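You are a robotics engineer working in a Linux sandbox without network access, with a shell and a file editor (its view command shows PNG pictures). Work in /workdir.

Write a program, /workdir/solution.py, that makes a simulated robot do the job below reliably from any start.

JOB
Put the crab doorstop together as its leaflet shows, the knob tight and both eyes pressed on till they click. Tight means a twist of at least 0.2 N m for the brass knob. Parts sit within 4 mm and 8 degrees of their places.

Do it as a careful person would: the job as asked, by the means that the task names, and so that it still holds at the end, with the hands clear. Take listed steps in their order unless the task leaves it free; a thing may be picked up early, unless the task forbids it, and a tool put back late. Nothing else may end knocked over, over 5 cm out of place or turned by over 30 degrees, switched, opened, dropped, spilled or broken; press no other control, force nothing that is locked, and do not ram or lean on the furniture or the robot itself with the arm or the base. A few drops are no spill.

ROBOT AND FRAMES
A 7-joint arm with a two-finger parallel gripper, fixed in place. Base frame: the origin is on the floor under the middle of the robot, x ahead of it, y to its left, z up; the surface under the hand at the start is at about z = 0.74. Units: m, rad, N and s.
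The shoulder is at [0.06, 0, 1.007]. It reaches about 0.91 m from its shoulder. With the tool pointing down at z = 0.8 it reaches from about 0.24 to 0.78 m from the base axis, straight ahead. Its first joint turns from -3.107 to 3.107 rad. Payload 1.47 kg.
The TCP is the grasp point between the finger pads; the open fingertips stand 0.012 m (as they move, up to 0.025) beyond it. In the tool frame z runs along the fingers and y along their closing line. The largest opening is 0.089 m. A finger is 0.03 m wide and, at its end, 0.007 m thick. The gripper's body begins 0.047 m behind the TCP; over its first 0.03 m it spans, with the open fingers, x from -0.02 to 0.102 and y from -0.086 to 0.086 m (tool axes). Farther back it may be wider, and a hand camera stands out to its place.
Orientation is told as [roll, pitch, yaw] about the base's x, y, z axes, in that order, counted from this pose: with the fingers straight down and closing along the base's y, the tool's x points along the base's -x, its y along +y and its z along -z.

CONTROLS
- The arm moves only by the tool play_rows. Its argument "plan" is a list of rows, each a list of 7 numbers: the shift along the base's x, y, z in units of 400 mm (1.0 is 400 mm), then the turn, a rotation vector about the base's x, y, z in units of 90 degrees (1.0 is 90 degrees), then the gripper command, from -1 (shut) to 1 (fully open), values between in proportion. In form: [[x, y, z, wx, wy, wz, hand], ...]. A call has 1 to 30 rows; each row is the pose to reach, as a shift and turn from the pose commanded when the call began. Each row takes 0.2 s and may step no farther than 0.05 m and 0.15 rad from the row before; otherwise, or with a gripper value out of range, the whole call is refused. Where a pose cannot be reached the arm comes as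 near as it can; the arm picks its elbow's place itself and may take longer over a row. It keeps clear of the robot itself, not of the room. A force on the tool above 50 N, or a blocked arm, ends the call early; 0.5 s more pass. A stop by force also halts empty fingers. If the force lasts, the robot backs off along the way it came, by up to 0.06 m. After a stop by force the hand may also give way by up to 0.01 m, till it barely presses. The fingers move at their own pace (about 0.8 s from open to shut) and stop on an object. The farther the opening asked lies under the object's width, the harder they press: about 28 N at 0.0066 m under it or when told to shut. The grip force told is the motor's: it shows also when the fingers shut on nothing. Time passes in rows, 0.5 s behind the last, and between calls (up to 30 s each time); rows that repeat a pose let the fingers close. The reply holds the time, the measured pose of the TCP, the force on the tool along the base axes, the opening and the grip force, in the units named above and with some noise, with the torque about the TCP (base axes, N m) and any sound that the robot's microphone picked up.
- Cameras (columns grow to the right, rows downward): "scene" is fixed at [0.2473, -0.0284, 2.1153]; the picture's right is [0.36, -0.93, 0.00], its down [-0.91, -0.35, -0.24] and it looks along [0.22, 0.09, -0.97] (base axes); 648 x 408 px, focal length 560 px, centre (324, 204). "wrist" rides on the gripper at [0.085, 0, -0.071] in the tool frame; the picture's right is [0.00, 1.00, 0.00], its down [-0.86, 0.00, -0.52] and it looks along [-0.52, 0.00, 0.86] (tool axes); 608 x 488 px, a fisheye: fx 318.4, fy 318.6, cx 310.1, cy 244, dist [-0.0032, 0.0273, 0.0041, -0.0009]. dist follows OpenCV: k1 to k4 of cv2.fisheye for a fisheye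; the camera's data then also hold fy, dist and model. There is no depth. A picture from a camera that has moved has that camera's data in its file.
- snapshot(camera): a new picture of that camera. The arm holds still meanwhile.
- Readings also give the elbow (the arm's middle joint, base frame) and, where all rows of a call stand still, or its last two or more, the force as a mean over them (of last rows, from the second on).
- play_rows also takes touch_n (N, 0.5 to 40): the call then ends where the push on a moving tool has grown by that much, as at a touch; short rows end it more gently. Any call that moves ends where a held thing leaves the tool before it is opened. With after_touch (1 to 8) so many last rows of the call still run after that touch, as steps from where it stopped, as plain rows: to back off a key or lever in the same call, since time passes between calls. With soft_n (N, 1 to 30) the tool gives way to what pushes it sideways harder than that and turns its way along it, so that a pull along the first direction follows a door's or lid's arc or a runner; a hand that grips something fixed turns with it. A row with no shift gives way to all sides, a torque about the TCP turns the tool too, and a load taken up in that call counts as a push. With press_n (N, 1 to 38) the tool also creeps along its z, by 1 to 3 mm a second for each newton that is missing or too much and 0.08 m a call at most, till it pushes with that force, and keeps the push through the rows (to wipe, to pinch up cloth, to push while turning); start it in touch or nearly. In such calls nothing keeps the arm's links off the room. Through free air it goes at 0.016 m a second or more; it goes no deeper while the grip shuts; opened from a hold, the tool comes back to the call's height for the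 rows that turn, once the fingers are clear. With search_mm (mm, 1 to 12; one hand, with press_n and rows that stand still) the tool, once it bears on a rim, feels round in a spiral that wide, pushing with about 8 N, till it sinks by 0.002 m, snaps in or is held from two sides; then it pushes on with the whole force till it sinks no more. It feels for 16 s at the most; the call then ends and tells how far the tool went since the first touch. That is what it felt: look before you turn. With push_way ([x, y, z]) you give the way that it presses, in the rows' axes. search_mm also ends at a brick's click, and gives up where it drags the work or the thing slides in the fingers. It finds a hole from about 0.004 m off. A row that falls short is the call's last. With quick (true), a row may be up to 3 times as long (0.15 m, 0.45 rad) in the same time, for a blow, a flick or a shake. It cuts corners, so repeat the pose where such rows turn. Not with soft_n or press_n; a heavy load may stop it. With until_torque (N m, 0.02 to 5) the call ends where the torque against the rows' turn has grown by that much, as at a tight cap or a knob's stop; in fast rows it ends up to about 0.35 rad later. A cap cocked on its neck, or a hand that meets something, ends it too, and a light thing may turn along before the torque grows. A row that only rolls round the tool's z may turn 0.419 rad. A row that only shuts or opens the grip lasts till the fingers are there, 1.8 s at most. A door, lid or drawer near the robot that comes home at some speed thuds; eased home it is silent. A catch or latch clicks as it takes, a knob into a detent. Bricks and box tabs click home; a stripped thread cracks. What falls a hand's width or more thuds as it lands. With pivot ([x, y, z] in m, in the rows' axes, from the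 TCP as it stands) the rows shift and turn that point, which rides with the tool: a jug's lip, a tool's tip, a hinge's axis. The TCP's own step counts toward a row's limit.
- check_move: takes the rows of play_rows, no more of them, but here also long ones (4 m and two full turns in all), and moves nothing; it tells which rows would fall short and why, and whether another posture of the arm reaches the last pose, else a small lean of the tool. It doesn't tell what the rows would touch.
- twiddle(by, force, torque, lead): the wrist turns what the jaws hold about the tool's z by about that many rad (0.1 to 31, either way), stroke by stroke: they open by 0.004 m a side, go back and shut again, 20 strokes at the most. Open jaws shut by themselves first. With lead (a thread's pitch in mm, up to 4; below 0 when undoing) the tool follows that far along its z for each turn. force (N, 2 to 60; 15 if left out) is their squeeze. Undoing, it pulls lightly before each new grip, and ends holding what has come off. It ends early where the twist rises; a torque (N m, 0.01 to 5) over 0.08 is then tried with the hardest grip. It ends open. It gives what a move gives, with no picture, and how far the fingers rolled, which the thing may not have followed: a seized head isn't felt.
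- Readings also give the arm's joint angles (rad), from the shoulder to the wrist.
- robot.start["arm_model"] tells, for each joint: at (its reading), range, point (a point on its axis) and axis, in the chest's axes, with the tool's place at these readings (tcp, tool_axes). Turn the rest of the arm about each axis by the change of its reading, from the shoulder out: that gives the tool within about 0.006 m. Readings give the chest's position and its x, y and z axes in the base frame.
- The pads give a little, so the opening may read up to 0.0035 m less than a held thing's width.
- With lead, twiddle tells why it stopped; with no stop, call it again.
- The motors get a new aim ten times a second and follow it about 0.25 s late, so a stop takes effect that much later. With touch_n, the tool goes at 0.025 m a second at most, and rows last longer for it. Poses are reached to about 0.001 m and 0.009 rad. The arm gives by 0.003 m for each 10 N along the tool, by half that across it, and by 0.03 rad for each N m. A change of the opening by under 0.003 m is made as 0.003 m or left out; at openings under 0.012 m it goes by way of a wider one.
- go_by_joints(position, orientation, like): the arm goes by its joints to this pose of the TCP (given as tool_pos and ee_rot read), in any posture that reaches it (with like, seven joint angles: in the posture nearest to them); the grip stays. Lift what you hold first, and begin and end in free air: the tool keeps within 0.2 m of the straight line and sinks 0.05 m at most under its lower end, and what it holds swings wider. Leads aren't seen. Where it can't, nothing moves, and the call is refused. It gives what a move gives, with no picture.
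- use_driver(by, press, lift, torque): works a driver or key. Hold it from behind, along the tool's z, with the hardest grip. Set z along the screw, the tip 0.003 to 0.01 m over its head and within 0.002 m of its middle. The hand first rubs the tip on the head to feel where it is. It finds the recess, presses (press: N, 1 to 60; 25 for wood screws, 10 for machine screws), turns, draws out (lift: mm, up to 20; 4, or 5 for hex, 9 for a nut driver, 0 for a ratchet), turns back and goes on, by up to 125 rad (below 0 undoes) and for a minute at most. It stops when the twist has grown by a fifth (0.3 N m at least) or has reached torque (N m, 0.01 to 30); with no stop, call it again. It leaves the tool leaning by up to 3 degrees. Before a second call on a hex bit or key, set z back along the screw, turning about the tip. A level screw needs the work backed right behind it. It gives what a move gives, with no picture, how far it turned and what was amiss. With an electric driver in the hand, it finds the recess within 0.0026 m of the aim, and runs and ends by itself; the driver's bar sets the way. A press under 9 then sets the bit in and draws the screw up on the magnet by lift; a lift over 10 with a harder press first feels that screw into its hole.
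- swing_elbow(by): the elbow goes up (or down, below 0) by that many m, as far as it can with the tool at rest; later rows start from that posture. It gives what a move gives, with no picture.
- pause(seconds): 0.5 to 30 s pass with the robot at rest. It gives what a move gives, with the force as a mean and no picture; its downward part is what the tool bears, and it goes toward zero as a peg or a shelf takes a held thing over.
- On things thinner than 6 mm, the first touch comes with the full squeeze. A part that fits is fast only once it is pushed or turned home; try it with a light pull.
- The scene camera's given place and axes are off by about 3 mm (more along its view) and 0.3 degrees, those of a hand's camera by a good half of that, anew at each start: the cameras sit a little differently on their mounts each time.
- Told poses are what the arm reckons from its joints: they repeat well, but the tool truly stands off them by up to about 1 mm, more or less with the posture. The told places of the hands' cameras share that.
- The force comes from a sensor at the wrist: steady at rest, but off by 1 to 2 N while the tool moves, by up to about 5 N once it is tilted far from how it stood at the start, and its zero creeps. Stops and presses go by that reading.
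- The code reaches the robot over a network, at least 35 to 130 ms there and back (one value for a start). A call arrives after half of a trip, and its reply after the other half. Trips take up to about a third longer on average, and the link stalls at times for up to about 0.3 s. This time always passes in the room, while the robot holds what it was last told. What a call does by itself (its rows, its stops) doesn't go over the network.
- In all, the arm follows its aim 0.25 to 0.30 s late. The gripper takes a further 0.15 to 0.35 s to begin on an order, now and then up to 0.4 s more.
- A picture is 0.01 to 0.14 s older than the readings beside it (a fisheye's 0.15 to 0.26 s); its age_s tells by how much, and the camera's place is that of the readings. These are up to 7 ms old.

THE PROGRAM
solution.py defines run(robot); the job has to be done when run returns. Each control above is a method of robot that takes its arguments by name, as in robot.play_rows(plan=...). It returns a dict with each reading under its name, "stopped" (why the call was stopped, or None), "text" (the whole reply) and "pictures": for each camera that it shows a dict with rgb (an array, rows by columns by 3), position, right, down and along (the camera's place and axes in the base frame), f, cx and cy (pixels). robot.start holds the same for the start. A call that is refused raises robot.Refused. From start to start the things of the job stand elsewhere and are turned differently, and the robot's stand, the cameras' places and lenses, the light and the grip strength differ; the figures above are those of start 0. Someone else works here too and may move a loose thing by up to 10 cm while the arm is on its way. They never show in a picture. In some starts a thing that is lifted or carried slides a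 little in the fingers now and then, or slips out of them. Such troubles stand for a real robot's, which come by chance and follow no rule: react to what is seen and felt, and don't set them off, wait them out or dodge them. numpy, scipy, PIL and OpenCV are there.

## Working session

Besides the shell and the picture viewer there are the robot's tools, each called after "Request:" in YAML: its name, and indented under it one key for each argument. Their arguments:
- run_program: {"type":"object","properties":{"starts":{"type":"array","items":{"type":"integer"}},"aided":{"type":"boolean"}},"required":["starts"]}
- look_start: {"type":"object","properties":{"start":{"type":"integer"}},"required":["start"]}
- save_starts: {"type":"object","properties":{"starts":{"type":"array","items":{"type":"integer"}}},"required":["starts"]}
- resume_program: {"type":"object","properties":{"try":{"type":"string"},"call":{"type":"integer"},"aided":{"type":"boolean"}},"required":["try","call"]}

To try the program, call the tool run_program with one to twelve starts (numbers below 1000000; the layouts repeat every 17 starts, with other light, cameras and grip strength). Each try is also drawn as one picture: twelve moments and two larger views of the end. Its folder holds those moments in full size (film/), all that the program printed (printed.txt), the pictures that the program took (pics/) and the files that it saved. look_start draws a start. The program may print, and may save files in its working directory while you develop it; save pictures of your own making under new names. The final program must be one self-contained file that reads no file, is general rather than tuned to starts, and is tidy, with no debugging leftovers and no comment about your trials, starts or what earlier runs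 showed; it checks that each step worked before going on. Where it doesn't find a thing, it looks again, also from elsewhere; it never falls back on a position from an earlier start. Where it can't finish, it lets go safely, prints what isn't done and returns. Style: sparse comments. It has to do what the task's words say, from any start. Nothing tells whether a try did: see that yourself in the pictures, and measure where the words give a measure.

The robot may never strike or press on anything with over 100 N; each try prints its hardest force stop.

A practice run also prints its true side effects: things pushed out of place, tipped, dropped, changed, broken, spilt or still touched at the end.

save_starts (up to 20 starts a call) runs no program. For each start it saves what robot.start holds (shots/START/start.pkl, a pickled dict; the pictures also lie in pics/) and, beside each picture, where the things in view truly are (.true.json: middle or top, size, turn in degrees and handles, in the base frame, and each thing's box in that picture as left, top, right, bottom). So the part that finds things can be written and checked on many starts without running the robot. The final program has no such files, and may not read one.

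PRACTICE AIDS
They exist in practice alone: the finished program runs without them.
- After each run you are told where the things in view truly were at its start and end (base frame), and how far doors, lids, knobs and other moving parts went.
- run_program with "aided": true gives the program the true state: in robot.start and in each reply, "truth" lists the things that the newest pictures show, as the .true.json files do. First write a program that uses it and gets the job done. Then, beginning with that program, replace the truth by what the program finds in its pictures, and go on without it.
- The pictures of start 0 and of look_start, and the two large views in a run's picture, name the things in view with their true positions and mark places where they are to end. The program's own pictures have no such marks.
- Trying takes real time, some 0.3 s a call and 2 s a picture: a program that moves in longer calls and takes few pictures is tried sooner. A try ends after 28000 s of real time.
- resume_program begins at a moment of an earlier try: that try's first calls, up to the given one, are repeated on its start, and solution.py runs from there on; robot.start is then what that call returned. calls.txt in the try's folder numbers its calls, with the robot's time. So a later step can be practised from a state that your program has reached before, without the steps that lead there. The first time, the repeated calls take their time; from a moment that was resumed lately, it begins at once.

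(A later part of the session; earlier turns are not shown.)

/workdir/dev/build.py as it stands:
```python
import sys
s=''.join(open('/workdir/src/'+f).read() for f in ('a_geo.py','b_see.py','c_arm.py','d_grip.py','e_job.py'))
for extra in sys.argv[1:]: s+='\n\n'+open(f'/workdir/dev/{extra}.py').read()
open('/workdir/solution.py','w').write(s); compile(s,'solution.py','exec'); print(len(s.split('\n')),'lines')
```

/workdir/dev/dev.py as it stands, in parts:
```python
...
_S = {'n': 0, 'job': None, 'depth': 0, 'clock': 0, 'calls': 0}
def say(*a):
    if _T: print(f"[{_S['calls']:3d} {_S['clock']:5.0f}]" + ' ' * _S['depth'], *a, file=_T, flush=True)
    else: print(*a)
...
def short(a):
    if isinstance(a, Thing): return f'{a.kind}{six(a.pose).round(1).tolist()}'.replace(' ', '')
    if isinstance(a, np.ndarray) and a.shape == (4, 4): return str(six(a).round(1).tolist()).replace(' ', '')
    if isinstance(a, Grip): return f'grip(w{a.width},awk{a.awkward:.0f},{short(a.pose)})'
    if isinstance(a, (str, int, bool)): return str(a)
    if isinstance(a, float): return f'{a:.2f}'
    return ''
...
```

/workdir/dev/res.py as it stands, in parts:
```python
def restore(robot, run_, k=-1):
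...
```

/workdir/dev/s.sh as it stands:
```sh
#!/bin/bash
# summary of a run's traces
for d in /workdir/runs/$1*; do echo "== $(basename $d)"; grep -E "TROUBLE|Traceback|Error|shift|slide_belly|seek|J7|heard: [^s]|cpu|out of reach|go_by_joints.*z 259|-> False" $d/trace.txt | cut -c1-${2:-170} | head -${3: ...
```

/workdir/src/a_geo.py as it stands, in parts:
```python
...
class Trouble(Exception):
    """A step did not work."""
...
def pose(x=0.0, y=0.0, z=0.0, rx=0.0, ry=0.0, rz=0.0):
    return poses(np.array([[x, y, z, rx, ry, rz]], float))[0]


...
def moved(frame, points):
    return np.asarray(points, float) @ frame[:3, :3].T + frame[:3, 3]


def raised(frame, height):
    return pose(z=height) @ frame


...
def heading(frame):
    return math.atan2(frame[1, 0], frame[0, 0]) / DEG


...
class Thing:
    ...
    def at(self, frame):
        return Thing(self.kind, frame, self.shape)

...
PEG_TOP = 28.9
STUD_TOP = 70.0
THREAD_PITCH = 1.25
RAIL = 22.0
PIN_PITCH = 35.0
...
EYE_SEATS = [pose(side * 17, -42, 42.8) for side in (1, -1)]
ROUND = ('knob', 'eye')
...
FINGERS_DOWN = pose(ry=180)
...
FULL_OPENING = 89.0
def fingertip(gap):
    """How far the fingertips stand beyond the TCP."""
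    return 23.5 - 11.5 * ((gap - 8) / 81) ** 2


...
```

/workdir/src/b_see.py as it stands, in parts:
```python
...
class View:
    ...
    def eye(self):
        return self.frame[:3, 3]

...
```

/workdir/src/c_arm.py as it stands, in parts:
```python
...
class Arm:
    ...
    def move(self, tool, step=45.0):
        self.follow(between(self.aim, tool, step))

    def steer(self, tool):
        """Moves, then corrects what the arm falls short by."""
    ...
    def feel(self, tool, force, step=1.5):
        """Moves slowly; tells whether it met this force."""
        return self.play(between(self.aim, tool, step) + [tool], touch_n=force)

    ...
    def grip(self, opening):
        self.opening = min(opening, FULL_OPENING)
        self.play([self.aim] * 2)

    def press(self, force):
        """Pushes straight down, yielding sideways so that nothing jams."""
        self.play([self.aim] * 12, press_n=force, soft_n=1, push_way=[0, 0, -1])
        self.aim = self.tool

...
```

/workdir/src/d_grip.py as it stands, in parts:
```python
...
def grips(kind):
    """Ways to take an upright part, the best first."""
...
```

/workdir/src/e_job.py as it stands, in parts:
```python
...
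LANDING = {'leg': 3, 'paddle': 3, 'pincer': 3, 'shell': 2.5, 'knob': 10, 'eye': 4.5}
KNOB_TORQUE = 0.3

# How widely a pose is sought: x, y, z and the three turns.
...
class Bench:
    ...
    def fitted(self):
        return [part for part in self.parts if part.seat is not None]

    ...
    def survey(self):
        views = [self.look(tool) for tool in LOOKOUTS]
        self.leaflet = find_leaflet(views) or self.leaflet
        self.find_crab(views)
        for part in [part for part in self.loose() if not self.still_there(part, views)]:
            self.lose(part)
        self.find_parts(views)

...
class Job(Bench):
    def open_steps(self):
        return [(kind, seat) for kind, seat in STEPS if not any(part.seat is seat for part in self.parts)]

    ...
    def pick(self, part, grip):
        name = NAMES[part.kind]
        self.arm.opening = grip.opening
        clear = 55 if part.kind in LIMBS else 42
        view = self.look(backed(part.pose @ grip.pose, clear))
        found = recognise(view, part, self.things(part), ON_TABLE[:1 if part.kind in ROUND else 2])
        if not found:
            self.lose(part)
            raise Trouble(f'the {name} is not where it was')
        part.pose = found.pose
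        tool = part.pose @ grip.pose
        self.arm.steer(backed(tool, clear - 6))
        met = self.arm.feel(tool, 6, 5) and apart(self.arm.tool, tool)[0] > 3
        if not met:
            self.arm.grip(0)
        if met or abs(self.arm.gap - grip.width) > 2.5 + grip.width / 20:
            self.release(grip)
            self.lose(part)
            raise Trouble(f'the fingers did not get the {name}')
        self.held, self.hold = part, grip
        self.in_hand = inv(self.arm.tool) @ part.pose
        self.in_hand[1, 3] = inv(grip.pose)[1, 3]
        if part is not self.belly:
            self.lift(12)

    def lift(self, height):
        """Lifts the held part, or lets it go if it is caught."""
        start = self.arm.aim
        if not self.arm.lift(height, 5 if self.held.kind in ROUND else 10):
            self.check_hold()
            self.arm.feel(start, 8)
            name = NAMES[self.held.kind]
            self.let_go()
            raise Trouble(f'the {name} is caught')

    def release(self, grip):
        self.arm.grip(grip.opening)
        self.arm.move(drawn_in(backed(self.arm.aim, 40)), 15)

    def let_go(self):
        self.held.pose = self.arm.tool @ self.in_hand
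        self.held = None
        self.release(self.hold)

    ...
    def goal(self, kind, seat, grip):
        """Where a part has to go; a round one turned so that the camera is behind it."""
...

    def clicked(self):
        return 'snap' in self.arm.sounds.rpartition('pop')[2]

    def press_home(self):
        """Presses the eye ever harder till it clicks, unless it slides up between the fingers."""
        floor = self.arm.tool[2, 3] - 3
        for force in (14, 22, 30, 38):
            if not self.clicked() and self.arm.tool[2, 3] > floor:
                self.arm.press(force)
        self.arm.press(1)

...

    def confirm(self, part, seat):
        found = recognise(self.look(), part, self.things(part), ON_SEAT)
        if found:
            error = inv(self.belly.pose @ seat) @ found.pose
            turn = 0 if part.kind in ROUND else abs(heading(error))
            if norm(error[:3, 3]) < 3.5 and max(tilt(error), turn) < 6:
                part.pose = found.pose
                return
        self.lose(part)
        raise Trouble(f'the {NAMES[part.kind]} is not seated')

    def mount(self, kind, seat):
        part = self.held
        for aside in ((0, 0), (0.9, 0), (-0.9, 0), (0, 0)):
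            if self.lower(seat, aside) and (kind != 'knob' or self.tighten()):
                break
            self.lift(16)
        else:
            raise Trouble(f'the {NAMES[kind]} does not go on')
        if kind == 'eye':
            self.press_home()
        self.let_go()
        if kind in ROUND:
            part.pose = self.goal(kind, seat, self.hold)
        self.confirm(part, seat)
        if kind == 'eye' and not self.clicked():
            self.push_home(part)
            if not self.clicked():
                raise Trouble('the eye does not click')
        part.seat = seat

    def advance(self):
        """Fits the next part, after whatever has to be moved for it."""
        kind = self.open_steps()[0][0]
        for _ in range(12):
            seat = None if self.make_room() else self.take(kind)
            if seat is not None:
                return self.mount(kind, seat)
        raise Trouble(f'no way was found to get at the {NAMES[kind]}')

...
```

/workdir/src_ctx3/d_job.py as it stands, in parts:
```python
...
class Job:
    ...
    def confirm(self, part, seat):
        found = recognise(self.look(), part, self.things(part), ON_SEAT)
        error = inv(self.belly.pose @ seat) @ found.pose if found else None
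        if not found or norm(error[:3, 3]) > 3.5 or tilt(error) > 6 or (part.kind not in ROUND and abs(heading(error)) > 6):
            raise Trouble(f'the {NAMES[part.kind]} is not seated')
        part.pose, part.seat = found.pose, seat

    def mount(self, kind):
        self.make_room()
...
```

```bash
cd /workdir; python - <<'E'
e='src/e_job.py'
s=open(e).read()
a=s.index("    def clicked(self):"); b=s.index("    def confirm(self")
s=s[:a]+'''    def press_home(self, eye):
        """Presses the eye ever harder with the shut fingertips, till it clicks."""
        def clicked():
            return 'snap' in self.arm.sounds.rpartition('pop')[2]

        top = self.goal('eye', eye.seat, grips('eye')[0]) @ pose(z=EYE_HEIGHT + fingertip(0)) @ FINGERS_DOWN @ pose(rz=180)
        self.arm.grip(0)
        self.arm.steer(raised(top, 8))
        self.arm.feel(raised(top, -3), 5)
        for force in (14, 22, 30, 38, 1):
            if force == 1 or not clicked():
                self.arm.press(force)
        self.arm.move(raised(self.arm.aim, 25), 15)
        return clicked()

'''+s[b:]
open(e,'w').write(s)
E
python - <<'E'
import re
e='/workdir/src/e_job.py'
s=open(e).read()
a=s.index("    def press_home(self"); b=s.index("    def confirm(self")
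s=s[:a]+'''    def press_home(self, eye):
        """Presses the eye ever harder with the shut fingertips; tells whether it clicked."""
        def clicked():
            return 'snap' in self.arm.sounds.rpartition('pop')[2]

        top = moved(eye.pose, (0, 0, EYE_HEIGHT + fingertip(0)))
        tool = pose(*top, rz=heading(self.belly.pose) - 90) @ FINGERS_DOWN
        self.arm.grip(0)
        self.arm.steer(raised(tool, 8))
        self.arm.feel(raised(tool, -3), 5)
        for force in (14, 22, 30, 38):
            if not clicked():
                self.arm.press(force)
        self.arm.press(1)
        self.arm.move(raised(self.arm.aim, 25), 15)
        self.arm.grip(FULL_OPENING)
        return clicked()

'''+s[b:]
a=s.index("        if kind == 'eye':\n            self.press_home()"); b=s.index("    def advance(self")
s=s[:a]+'''        self.let_go()
        if kind in ROUND:
            part.pose = self.goal(kind, seat, self.hold)
        if kind == 'eye' and not self.press_home(part):
            raise Trouble('the eye does not click')
        self.confirm(part, seat)

'''+s[b:]
s=s.replace("""                part.pose = found.pose
                return
""","""                part.pose, part.seat = found.pose, seat
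                return
""")
s=s.replace("KNOB_TORQUE = 0.3\n","KNOB_TORQUE = 0.3\n")
open(e,'w').write(s)
p='/workdir/src/a_geo.py'; s=open(p).read()
s=s.replace("STUD_TOP = 70.0\n","STUD_TOP = 70.0\nEYE_HEIGHT = 25.3\n"); open(p,'w').write(s)
E
cat > dev/x.py <<'E'
def _run(robot):
    j = restore(robot, '014_start7', 52)
    j.mount('eye', EYE_SEATS[0]); j.advance()
    j.survey(); say([short(t) for t in j.fitted()][-3:], j.open_steps())
E
python dev/build.py dev res x
```

```text
1759 lines
```

Request:
resume_program:
  try: "014_start7"
  call: 320
  aided: true

```text
start 7: the program ran to its end; ended at 783 s after 59 calls; force stops 0; side effects: none; picture: runs/016_start7/film.png
truly, at the start (base frame, m): walking leg middle [0.536, 0.26, 0.775], turned 144.0 degrees; swimming paddle middle [0.517, 0.23, 0.769], turned 144.0 degrees; walking leg middle [0.495, 0.203, 0.775], turned 144.0 degrees; pincer middle [0.467, 0.18, 0.778], turned 144.0 degrees; walking leg middle [0.454, 0.146, 0.775], turned 144.0 degrees; walking leg middle [0.575, -0.132, 0.775], turned 154.0 degrees; pincer middle [0.551, -0.159, 0.778], turned 154.0 degrees; walking leg middle [0.545, -0.195, 0.775], turned 154.0 degrees; walking leg middle [0.53, -0.226, 0.775], turned 154.0 degrees; swimming paddle middle [0.516, -0.258, 0.769], turned 154.0 degrees; carapace middle [0.772, 0.285, 0.752], turned -92.0 degrees; brass knob middle [0.782, -0.201, 0.751], turned -53.0 degrees; crab eye middle [0.817, -0.278, 0.752], turned -119.0 degrees; crab eye middle [0.655, -0.228, 0.752], turned -97.0 degrees; peg board middle [0.535, -0.19, 0.755], turned -116.0 degrees; crab belly middle [0.72, 0.04, 0.775], turned -90.0 degrees
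truly, at the end (base frame, m): walking leg middle [0.723, 0.145, 0.769], turned 88.0 degrees; swimming paddle middle [0.792, -0.012, 0.763], turned -30.0 degrees; walking leg middle [0.681, 0.134, 0.769], turned 115.0 degrees; pincer middle [0.637, 0.096, 0.772], turned 152.0 degrees; walking leg middle [0.763, 0.131, 0.769], turned 62.0 degrees; walking leg middle [0.68, -0.054, 0.769], turned -115.0 degrees; pincer middle [0.637, -0.017, 0.772], turned -152.0 degrees; walking leg middle [0.722, -0.066, 0.769], turned -88.0 degrees; walking leg middle [0.763, -0.051, 0.769], turned -62.0 degrees; swimming paddle middle [0.792, 0.091, 0.763], turned 30.0 degrees; carapace middle [0.72, 0.039, 0.782], turned -90.0 degrees; brass knob middle [0.72, 0.04, 0.806], turned -67.0 degrees; crab eye middle [0.678, 0.056, 0.796], turned -118.0 degrees; crab eye middle [0.678, 0.022, 0.796], turned -97.0 degrees; peg board middle [0.486, 0.209, 0.755], turned -126.0 degrees; green pane middle [0.575, 0.49, 0.795], turned 0.0 degrees
```

```bash
cd /workdir; cut -c1-200 runs/016_start7/trace.txt
```

```text
[  0     0] mount eye [17.0,-42.0,42.8,0.0,0.0,0.0]
[  0     0]  lower [17.0,-42.0,42.8,0.0,0.0,0.0] 
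[  3   690]   v0 track_held eye[678.3,22.0,67.5,-0.0,-0.1,0.3] d [ 0.94 -0.16 -0.54 -0.01  0.07 -0.  ] shows [0.88 0.73] 34
[  3   690]   v0 track_crab shell[719.7,39.1,30.2,-0.0,-0.0,-90.0] d [-0.07  0.22  0.15 -0.   -0.   -0.06] shows [0.86 0.91] 174
[  7   695]   play_rows {'touch_n': 5} z 77.4 F [-0.3  0.2 -0.1] Tz 0.02 gap 0.0156 stopped in row 6: touch
[  8   702]   play_rows {'press_n': 6, 'search_mm': 5, 'push_way': [0, 0, -1]} z 71.5 F [-2.5  0.6  2. ] Tz 0.03 gap 0.0152 the tool went since the first touch: [-0.0014, 0.0002, 0.0003] | stopped in 
[ 10   705]  press_home eye[677.7,22.1,43.0,-0.0,0.0,-0.0]
[ 13   709]   play_rows {'touch_n': 5} z 93.7 F [-0.2  0.3  0.4] Tz 0.02 gap 0.0 stopped in row 7: touch
[ 14   712]   play_rows {'press_n': 14, 'soft_n': 1, 'push_way': [0, 0, -1]} z 93.4 F [-1.8  0.3 13.3] Tz 0.02 gap 0.0 
[ 15   715]   play_rows {'press_n': 22, 'soft_n': 1, 'push_way': [0, 0, -1]} z 92.2 F [-1.3 -0.1 21.8] Tz 0.01 gap 0.0 heard: snap
[ 16   718]   play_rows {'press_n': 1, 'soft_n': 1, 'push_way': [0, 0, -1]} z 92.6 F [-0.8  0.2  0.9] Tz 0.02 gap 0.0 
[ 18   721]   -> True
[ 18   721]  confirm eye[677.7,22.1,43.0,-0.0,0.0,-0.0] [17.0,-42.0,42.8,0.0,0.0,0.0]
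[ 20   723]   v1 confirm eye[678.1,22.0,42.8,0.1,-1.8,-0.0] d [ 0.4  -0.04 -0.14  0.06 -1.77  0.02] shows [0.89 0.5 ] 38
[ 20   723] pick eye[816.4,-277.1,0.0,0.0,0.0,0.1] grip(w15.5,awk28,[-7.2,0.0,30.7,174.7,-0.0,43.5])
[ 23   728]  v2 pick eye[816.9,-277.9,-0.2,0.0,0.0,0.1] d [ 0.47 -0.79 -0.19  0.    0.    0.  ] shows [1.   0.94] 20
[ 27   734]  play_rows {'touch_n': 6} z 30.6 F [-0.4  0.1  0. ] Tz -0.01 gap 0.024 
[ 29   737]  play_rows {'touch_n': 5} z 42.2 F [-0.1  0.2  0.2] Tz -0.03 gap 0.0156 
[ 29   737] mount eye [-17.0,-42.0,42.8,0.0,0.0,0.0]
[ 29   737]  lower [-17.0,-42.0,42.8,0.0,0.0,0.0] 
[ 32   742]   v3 track_held eye[677.8,56.9,66.7,0.2,-0.1,0.1] d [ 0.48 -0.08  0.2   0.02  0.09  0.03] shows [0.86 0.87] 22
[ 32   742]   v3 track_crab shell[719.4,38.9,30.2,-0.0,0.0,-90.0] d [ 0.11 -0.24  0.21 -0.    0.    0.06] shows [0.86 0.99] 120
[ 36   748]   play_rows {'touch_n': 5} z 74.7 F [-0.3  0.4  0.6] Tz -0.02 gap 0.0156 stopped in row 9: touch
[ 38   752]  press_home eye[677.4,55.9,43.0,0.0,0.0,0.0]
[ 43   759]   play_rows {'touch_n': 5} z 93.8 F [-0.7  0.1  0.8] Tz 0.02 gap 0.0 stopped in row 8: touch
[ 44   762]   play_rows {'press_n': 14, 'soft_n': 1, 'push_way': [0, 0, -1]} z 93.4 F [-1.1  0.6 13.5] Tz 0.02 gap 0.0 
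[ 45   765]   play_rows {'press_n': 22, 'soft_n': 1, 'push_way': [0, 0, -1]} z 92.2 F [-2.1  0.6 22.4] Tz 0.0 gap 0.0 heard: snap
[ 46   768]   play_rows {'press_n': 1, 'soft_n': 1, 'push_way': [0, 0, -1]} z 92.4 F [-0.3  0.5  0.5] Tz 0.01 gap 0.0 
[ 48   771]   -> True
[ 48   771]  confirm eye[677.4,55.9,43.0,0.0,0.0,0.0] [-17.0,-42.0,42.8,0.0,0.0,0.0]
[ 50   772]   v4 confirm eye[678.0,56.1,42.8,0.0,-1.4,-0.0] d [ 0.52  0.14 -0.22  0.03 -1.38 -0.05] shows [0.87 0.52] 38
[ 50   772] survey
[ 59   783]  v6 track_crab shell[719.5,39.5,29.9,-0.0,0.0,-90.0] d [-0.55  0.08 -0.11 -0.   -0.   -0.06] shows [0.86 0.98] 148
[ 59   783]  found belly[719.8,39.5,-0.6,0.1,-0.0,-90.1] leaflet[857.6,52.7,0.0,0.0,0.0,1.0] board[579.0,-211.0,0.0,0.0,0.0,154.3] board[525.7,180.5,0.0,0.0,0.0,144.0]
[ 59   783] ['eye[678.1,56.7,42.5,0.0,-1.4,-0.1]', 'pincer[678.4,5.0,12.6,-0.1,-0.0,-151.7]', 'eye[677.9,22.5,42.6,0.1,-1.8,-0.0]'] []
[ 59   783] cpu 3
```

```bash
cd /workdir; python - <<'E'
e='src/e_job.py'
s=open(e).read()
s=s.replace("""        self.arm.feel(raised(tool, -3), 5)
        for force in (14, 22, 30, 38):
            if not clicked():
                self.arm.press(force)
        self.arm.press(1)
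""","""        if self.arm.feel(raised(tool, -3), 5):
            for force in (14, 22, 30, 38):
                if not clicked():
                    self.arm.press(force)
            if not clicked():
                self.arm.feel(raised(self.arm.aim, -2), 5, 0.3)
""")
open(e,'w').write(s)
E
cat > dev/inj.py <<'E'
# fault injection: lets the held part fall during a carry
import zlib
_play = Arm.play; _init = Job.__init__
def _jinit(self, robot):
    _init(self, robot); _S['job'] = self
    rng = np.random.default_rng(zlib.crc32(robot.start['pictures']['wrist']['rgb'].tobytes()))
    _S['rng'] = rng; _S['picks'] = 0; _S['drops'] = set(rng.choice(np.arange(1, 15), 3, replace=False).tolist()); _S['armed'] = False
Job.__init__ = _jinit
_mount = Job.mount
def mount(self, kind, seat):
    _S['picks'] += 1; _S['armed'] = _S['picks'] in _S['drops']
    return _mount(self, kind, seat)
Job.mount = mount
def play(self, frames, **o):
    j = _S['job']
    if _S['armed'] and j and j.held and not o and len(frames) > 2:
        _S['armed'] = False
        k = int(_S['rng'].integers(1, len(frames) + 1)); _play(self, frames[:k])
        say('INJECT drop', short(j.held.at(self.tool @ j.in_hand)))
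        self.opening = self.gap + 14; _play(self, [self.aim] * 3); self.opening = 0; _play(self, [self.aim] * 3)
        self.reading = dict(self.reading, stopped='injected slip'); return True
    return _play(self, frames, **o)
Arm.play = play
E
sed -i 's/TROUBLE|Traceback/INJECT|TROUBLE|Traceback/' dev/s.sh; python dev/build.py dev inj
```

```text
1753 lines
```

Request:
run_program:
  starts: [0,1,2,4,5,8]
  aided: true

```text
start 0: the program ran to its end; ended at 1053 s after 551 calls; force stops 0; side effects: none; picture: runs/017_start0/film.png
truly, at the start (base frame, m): walking leg middle [0.557, 0.413, 0.775], turned -163.0 degrees; swimming paddle middle [0.569, 0.38, 0.769], turned -163.0 degrees; walking leg middle [0.578, 0.346, 0.775], turned -163.0 degrees; pincer middle [0.579, 0.31, 0.778], turned -163.0 degrees; walking leg middle [0.598, 0.279, 0.775], turned -163.0 degrees; walking leg middle [0.569, -0.148, 0.775], turned -155.0 degrees; pincer middle [0.575, -0.183, 0.778], turned -155.0 degrees; walking leg middle [0.598, -0.211, 0.775], turned -155.0 degrees; walking leg middle [0.613, -0.243, 0.775], turned -155.0 degrees; swimming paddle middle [0.629, -0.274, 0.769], turned -155.0 degrees; carapace middle [0.728, 0.292, 0.752], turned -89.0 degrees; brass knob middle [0.732, -0.178, 0.751], turned -108.0 degrees; crab eye middle [0.771, -0.275, 0.752], turned -86.0 degrees; crab eye middle [0.726, -0.299, 0.752], turned -117.0 degrees; peg board middle [0.588, -0.216, 0.755], turned -65.0 degrees; crab belly middle [0.72, 0.04, 0.775], turned -90.0 degrees
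truly, at the end (base frame, m): walking leg middle [0.744, 0.131, 0.769], turned 62.0 degrees; swimming paddle middle [0.773, 0.092, 0.763], turned 31.0 degrees; walking leg middle [0.703, 0.145, 0.769], turned 88.0 degrees; pincer middle [0.618, 0.095, 0.772], turned 152.0 degrees; walking leg middle [0.662, 0.133, 0.769], turned 115.0 degrees; walking leg middle [0.662, -0.054, 0.769], turned -115.0 degrees; pincer middle [0.619, -0.017, 0.772], turned -151.0 degrees; walking leg middle [0.704, -0.066, 0.769], turned -87.0 degrees; walking leg middle [0.744, -0.051, 0.769], turned -62.0 degrees; swimming paddle middle [0.773, -0.012, 0.763], turned -30.0 degrees; carapace middle [0.701, 0.04, 0.782], turned -90.0 degrees; brass knob middle [0.701, 0.039, 0.806], turned -79.0 degrees; crab eye middle [0.658, 0.057, 0.796], turned -87.0 degrees; crab eye middle [0.658, 0.023, 0.796], turned -117.0 degrees; peg board middle [0.568, 0.343, 0.755], turned -73.0 degrees; green pane middle [0.575, 0.49, 0.795], turned 0.0 degrees
The crab doorstop is together.

start 1: the program ran to its end; ended at 475 s after 281 calls; force stops 0; side effects: crab paddle4 is still touched; picture: runs/017_start1/film.png
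truly, at the start (base frame, m): walking leg middle [0.461, 0.309, 0.775], turned -151.0 degrees; swimming paddle middle [0.479, 0.279, 0.769], turned -151.0 degrees; walking leg middle [0.495, 0.248, 0.775], turned -151.0 degrees; pincer middle [0.504, 0.213, 0.778], turned -151.0 degrees; walking leg middle [0.529, 0.187, 0.775], turned -151.0 degrees; walking leg middle [0.541, -0.156, 0.775], turned 176.0 degrees; pincer middle [0.529, -0.19, 0.778], turned 176.0 degrees; walking leg middle [0.536, -0.225, 0.775], turned 176.0 degrees; walking leg middle [0.534, -0.26, 0.775], turned 176.0 degrees; swimming paddle middle [0.533, -0.295, 0.769], turned 176.0 degrees; carapace middle [0.744, 0.349, 0.752], turned -101.0 degrees; brass knob middle [0.777, -0.082, 0.751], turned -106.0 degrees; crab eye middle [0.806, -0.251, 0.752], turned -83.0 degrees; crab eye middle [0.7, -0.309, 0.752], turned -87.0 degrees; peg board middle [0.526, -0.225, 0.755], turned -94.0 degrees
truly, at the end (base frame, m): walking leg middle [0.737, 0.121, 0.769], turned 63.0 degrees; swimming paddle middle [0.448, 0.382, 0.86], turned -169.0 degrees; walking leg middle [0.696, 0.135, 0.769], turned 89.0 degrees; pincer middle [0.493, 0.206, 0.78], turned -152.0 degrees; walking leg middle [0.654, 0.123, 0.769], turned 116.0 degrees; walking leg middle [0.657, -0.065, 0.769], turned -114.0 degrees; pincer middle [0.529, -0.19, 0.778], turned 176.0 degrees; walking leg middle [0.699, -0.076, 0.769], turned -87.0 degrees; walking leg middle [0.74, -0.061, 0.769], turned -61.0 degrees; swimming paddle middle [0.533, -0.295, 0.769], turned 176.0 degrees; carapace middle [0.744, 0.349, 0.752], turned -101.0 degrees; brass knob middle [0.748, -0.151, 0.751], turned -106.0 degrees; crab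 eye middle [0.806, -0.251, 0.752], turned -83.0 degrees; crab eye middle [0.7, -0.309, 0.752], turned -87.0 degrees; green pane middle [0.575, 0.49, 0.795], turned 0.0 degrees; peg board middle [0.486, 0.243, 0.755], turned -61.0 degrees
Stopped: the arm stopped: out of reach. Not fitted: swimming paddle, swimming paddle, pincer, pincer, carapace, brass knob, eye, eye

start 2: the program ran to its end; ended at 489 s after 280 calls; force stops 0; side effects: none; picture: runs/017_start2/film.png
truly, at the start (base frame, m): walking leg middle [0.614, 0.416, 0.775], turned 172.0 degrees; swimming paddle middle [0.611, 0.382, 0.769], turned 172.0 degrees; walking leg middle [0.605, 0.347, 0.775], turned 172.0 degrees; pincer middle [0.591, 0.314, 0.778], turned 172.0 degrees; walking leg middle [0.595, 0.278, 0.775], turned 172.0 degrees; walking leg middle [0.476, -0.032, 0.775], turned -173.0 degrees; pincer middle [0.471, -0.068, 0.778], turned -173.0 degrees; walking leg middle [0.484, -0.102, 0.775], turned -173.0 degrees; walking leg middle [0.488, -0.137, 0.775], turned -173.0 degrees; swimming paddle middle [0.494, -0.171, 0.769], turned -173.0 degrees; carapace middle [0.764, 0.33, 0.752], turned -92.0 degrees; brass knob middle [0.683, -0.228, 0.751], turned -78.0 degrees; crab eye middle [0.825, -0.282, 0.752], turned -118.0 degrees; crab eye middle [0.61, -0.272, 0.752], turned -55.0 degrees; peg board middle [0.474, -0.103, 0.755], turned -83.0 degrees; crab belly middle [0.72, 0.04, 0.775], turned -90.0 degrees
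truly, at the end (base frame, m): walking leg middle [0.614, 0.416, 0.775], turned 172.0 degrees; swimming paddle middle [0.611, 0.382, 0.769], turned 172.0 degrees; walking leg middle [0.605, 0.347, 0.775], turned 172.0 degrees; pincer middle [0.591, 0.314, 0.778], turned 172.0 degrees; walking leg middle [0.681, 0.134, 0.769], turned 115.0 degrees; walking leg middle [0.627, -0.036, 0.76], turned -158.0 degrees; pincer middle [0.471, -0.068, 0.778], turned -173.0 degrees; walking leg middle [0.484, -0.102, 0.775], turned -173.0 degrees; walking leg middle [0.488, -0.137, 0.775], turned -173.0 degrees; swimming paddle middle [0.494, -0.171, 0.769], turned -173.0 degrees; carapace middle [0.764, 0.33, 0.752], turned -92.0 degrees; brass knob middle [0.683, -0.228, 0.751], turned -78.0 degrees; crab eye middle [0.825, -0.282, 0.752], turned -118.0 degrees; crab eye middle [0.61, -0.272, 0.752], turned -55.0 degrees; peg board middle [0.474, -0.103, 0.755], turned -83.0 degrees; crab belly middle [0.72, 0.04, 0.775], turned -90.0 degrees
Stopped: the fingers did not get the walking leg. Not fitted: walking leg, walking leg, walking leg, walking leg, walking leg, swimming paddle, swimming paddle, pincer, pincer, carapace, brass knob, eye, eye

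start 4: the program ran to its end; ended at 1375 s after 702 calls; force stops 0; side effects: none; picture: runs/017_start4/film.png
truly, at the start (base frame, m): walking leg middle [0.526, 0.24, 0.775], turned 154.0 degrees; swimming paddle middle [0.512, 0.208, 0.769], turned 154.0 degrees; walking leg middle [0.495, 0.177, 0.775], turned 154.0 degrees; pincer middle [0.471, 0.15, 0.778], turned 154.0 degrees; walking leg middle [0.464, 0.114, 0.775], turned 154.0 degrees; walking leg middle [0.488, -0.13, 0.775], turned -168.0 degrees; pincer middle [0.486, -0.166, 0.778], turned -168.0 degrees; walking leg middle [0.503, -0.199, 0.775], turned -168.0 degrees; walking leg middle [0.51, -0.233, 0.775], turned -168.0 degrees; swimming paddle middle [0.519, -0.267, 0.769], turned -168.0 degrees; carapace middle [0.672, 0.26, 0.752], turned -91.0 degrees; brass knob middle [0.652, -0.147, 0.751], turned -53.0 degrees; crab eye middle [0.798, -0.262, 0.752], turned -83.0 degrees; crab eye middle [0.71, -0.325, 0.752], turned -108.0 degrees; peg board middle [0.486, 0.182, 0.755], turned -116.0 degrees; green pane middle [0.575, 0.49, 0.795], turned 0.0 degrees
truly, at the end (base frame, m): walking leg middle [0.693, 0.133, 0.769], turned 89.0 degrees; swimming paddle middle [0.763, 0.079, 0.763], turned 31.0 degrees; walking leg middle [0.651, 0.12, 0.769], turned 116.0 degrees; pincer middle [0.609, 0.082, 0.772], turned 153.0 degrees; walking leg middle [0.734, 0.119, 0.769], turned 63.0 degrees; walking leg middle [0.654, -0.067, 0.769], turned -113.0 degrees; pincer middle [0.611, -0.031, 0.772], turned -151.0 degrees; walking leg middle [0.694, -0.078, 0.769], turned -90.0 degrees; walking leg middle [0.736, -0.063, 0.769], turned -61.0 degrees; swimming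 paddle middle [0.765, -0.023, 0.763], turned -29.0 degrees; carapace middle [0.692, 0.027, 0.782], turned -89.0 degrees; brass knob middle [0.692, 0.027, 0.806], turned -79.0 degrees; crab eye middle [0.649, 0.043, 0.796], turned -80.0 degrees; crab eye middle [0.65, 0.009, 0.796], turned -14.0 degrees; peg board middle [0.486, 0.182, 0.755], turned -116.0 degrees; green pane middle [0.575, 0.49, 0.795], turned 0.0 degrees
The crab doorstop is together.

start 5: the program ran to its end; ended at 1161 s after 593 calls; force stops 0; side effects: none; picture: runs/017_start5/film.png
truly, at the start (base frame, m): walking leg middle [0.522, 0.289, 0.775], turned -151.0 degrees; swimming paddle middle [0.541, 0.259, 0.769], turned -151.0 degrees; walking leg middle [0.556, 0.228, 0.775], turned -151.0 degrees; pincer middle [0.565, 0.193, 0.778], turned -151.0 degrees; walking leg middle [0.59, 0.167, 0.775], turned -151.0 degrees; walking leg middle [0.605, -0.146, 0.775], turned 145.0 degrees; pincer middle [0.577, -0.169, 0.778], turned 145.0 degrees; walking leg middle [0.565, -0.203, 0.775], turned 145.0 degrees; walking leg middle [0.545, -0.232, 0.775], turned 145.0 degrees; swimming paddle middle [0.526, -0.262, 0.769], turned 145.0 degrees; carapace middle [0.741, 0.245, 0.752], turned -95.0 degrees; brass knob middle [0.795, -0.094, 0.751], turned -84.0 degrees; crab eye middle [0.699, -0.168, 0.752], turned -53.0 degrees; crab eye middle [0.713, -0.285, 0.752], turned -114.0 degrees; green pane middle [0.575, 0.49, 0.795], turned 0.0 degrees; peg board middle [0.547, 0.223, 0.755], turned -61.0 degrees
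truly, at the end (base frame, m): walking leg middle [0.763, 0.131, 0.769], turned 62.0 degrees; swimming paddle middle [0.792, -0.011, 0.763], turned -30.0 degrees; walking leg middle [0.725, 0.145, 0.769], turned 84.0 degrees; pincer middle [0.638, 0.097, 0.772], turned 152.0 degrees; walking leg middle [0.68, 0.134, 0.769], turned 116.0 degrees; walking leg middle [0.681, -0.054, 0.769], turned -114.0 degrees; pincer middle [0.638, -0.016, 0.772], turned -152.0 degrees; walking leg middle [0.722, -0.066, 0.769], turned -88.0 degrees; walking leg middle [0.763, -0.051, 0.769], turned -62.0 degrees; swimming paddle middle [0.792, 0.092, 0.763], turned 30.0 degrees; carapace middle [0.721, 0.04, 0.782], turned -90.0 degrees; brass knob middle [0.72, 0.04, 0.806], turned -103.0 degrees; crab eye middle [0.678, 0.023, 0.796], turned -53.0 degrees; crab eye middle [0.678, 0.057, 0.796], turned -112.0 degrees; peg board middle [0.544, 0.225, 0.755], turned -61.0 degrees; green pane middle [0.575, 0.49, 0.795], turned 0.0 degrees
The crab doorstop is together.

start 8: the program ran to its end; ended at 2619 s after 1428 calls; force stops 0; side effects: none; picture: runs/017_start8/film.png
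truly, at the start (base frame, m): walking leg middle [0.594, 0.403, 0.775], turned -176.0 degrees; swimming paddle middle [0.598, 0.368, 0.769], turned -176.0 degrees; walking leg middle [0.598, 0.333, 0.775], turned -176.0 degrees; pincer middle [0.591, 0.298, 0.778], turned -176.0 degrees; walking leg middle [0.603, 0.263, 0.775], turned -176.0 degrees; walking leg middle [0.601, -0.1, 0.775], turned -168.0 degrees; pincer middle [0.599, -0.136, 0.778], turned -168.0 degrees; walking leg middle [0.616, -0.168, 0.775], turned -168.0 degrees; walking leg middle [0.623, -0.203, 0.775], turned -168.0 degrees; swimming paddle middle [0.631, -0.237, 0.769], turned -168.0 degrees; carapace middle [0.754, 0.282, 0.752], turned -99.0 degrees; brass knob middle [0.787, -0.17, 0.751], turned -63.0 degrees; crab eye middle [0.714, -0.215, 0.752], turned -87.0 degrees; crab eye middle [0.716, -0.273, 0.752], turned -103.0 degrees; peg board middle [0.605, -0.171, 0.755], turned -78.0 degrees
truly, at the end (base frame, m): walking leg middle [0.777, 0.122, 0.769], turned 61.0 degrees; swimming paddle middle [0.805, 0.082, 0.763], turned 29.0 degrees; walking leg middle [0.737, 0.137, 0.769], turned 87.0 degrees; pincer middle [0.572, 0.024, 0.772], turned -169.0 degrees; walking leg middle [0.695, 0.127, 0.769], turned 113.0 degrees; walking leg middle [0.69, -0.061, 0.769], turned -116.0 degrees; pincer middle [0.648, -0.022, 0.772], turned -153.0 degrees; walking leg middle [0.731, -0.074, 0.769], turned -89.0 degrees; walking leg middle [0.773, -0.06, 0.769], turned -63.0 degrees; swimming paddle middle [0.802, -0.021, 0.763], turned -31.0 degrees; carapace middle [0.748, 0.297, 0.752], turned -69.0 degrees; brass knob middle [0.787, -0.17, 0.751], turned -63.0 degrees; crab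 eye middle [0.714, -0.215, 0.752], turned -87.0 degrees; crab eye middle [0.716, -0.273, 0.752], turned -103.0 degrees; peg board middle [0.605, -0.171, 0.755], turned -78.0 degrees; crab belly middle [0.732, 0.032, 0.775], turned -92.0 degrees
Stopped: the arm stopped: out of reach. Not fitted: pincer, carapace, brass knob, eye, eye
```

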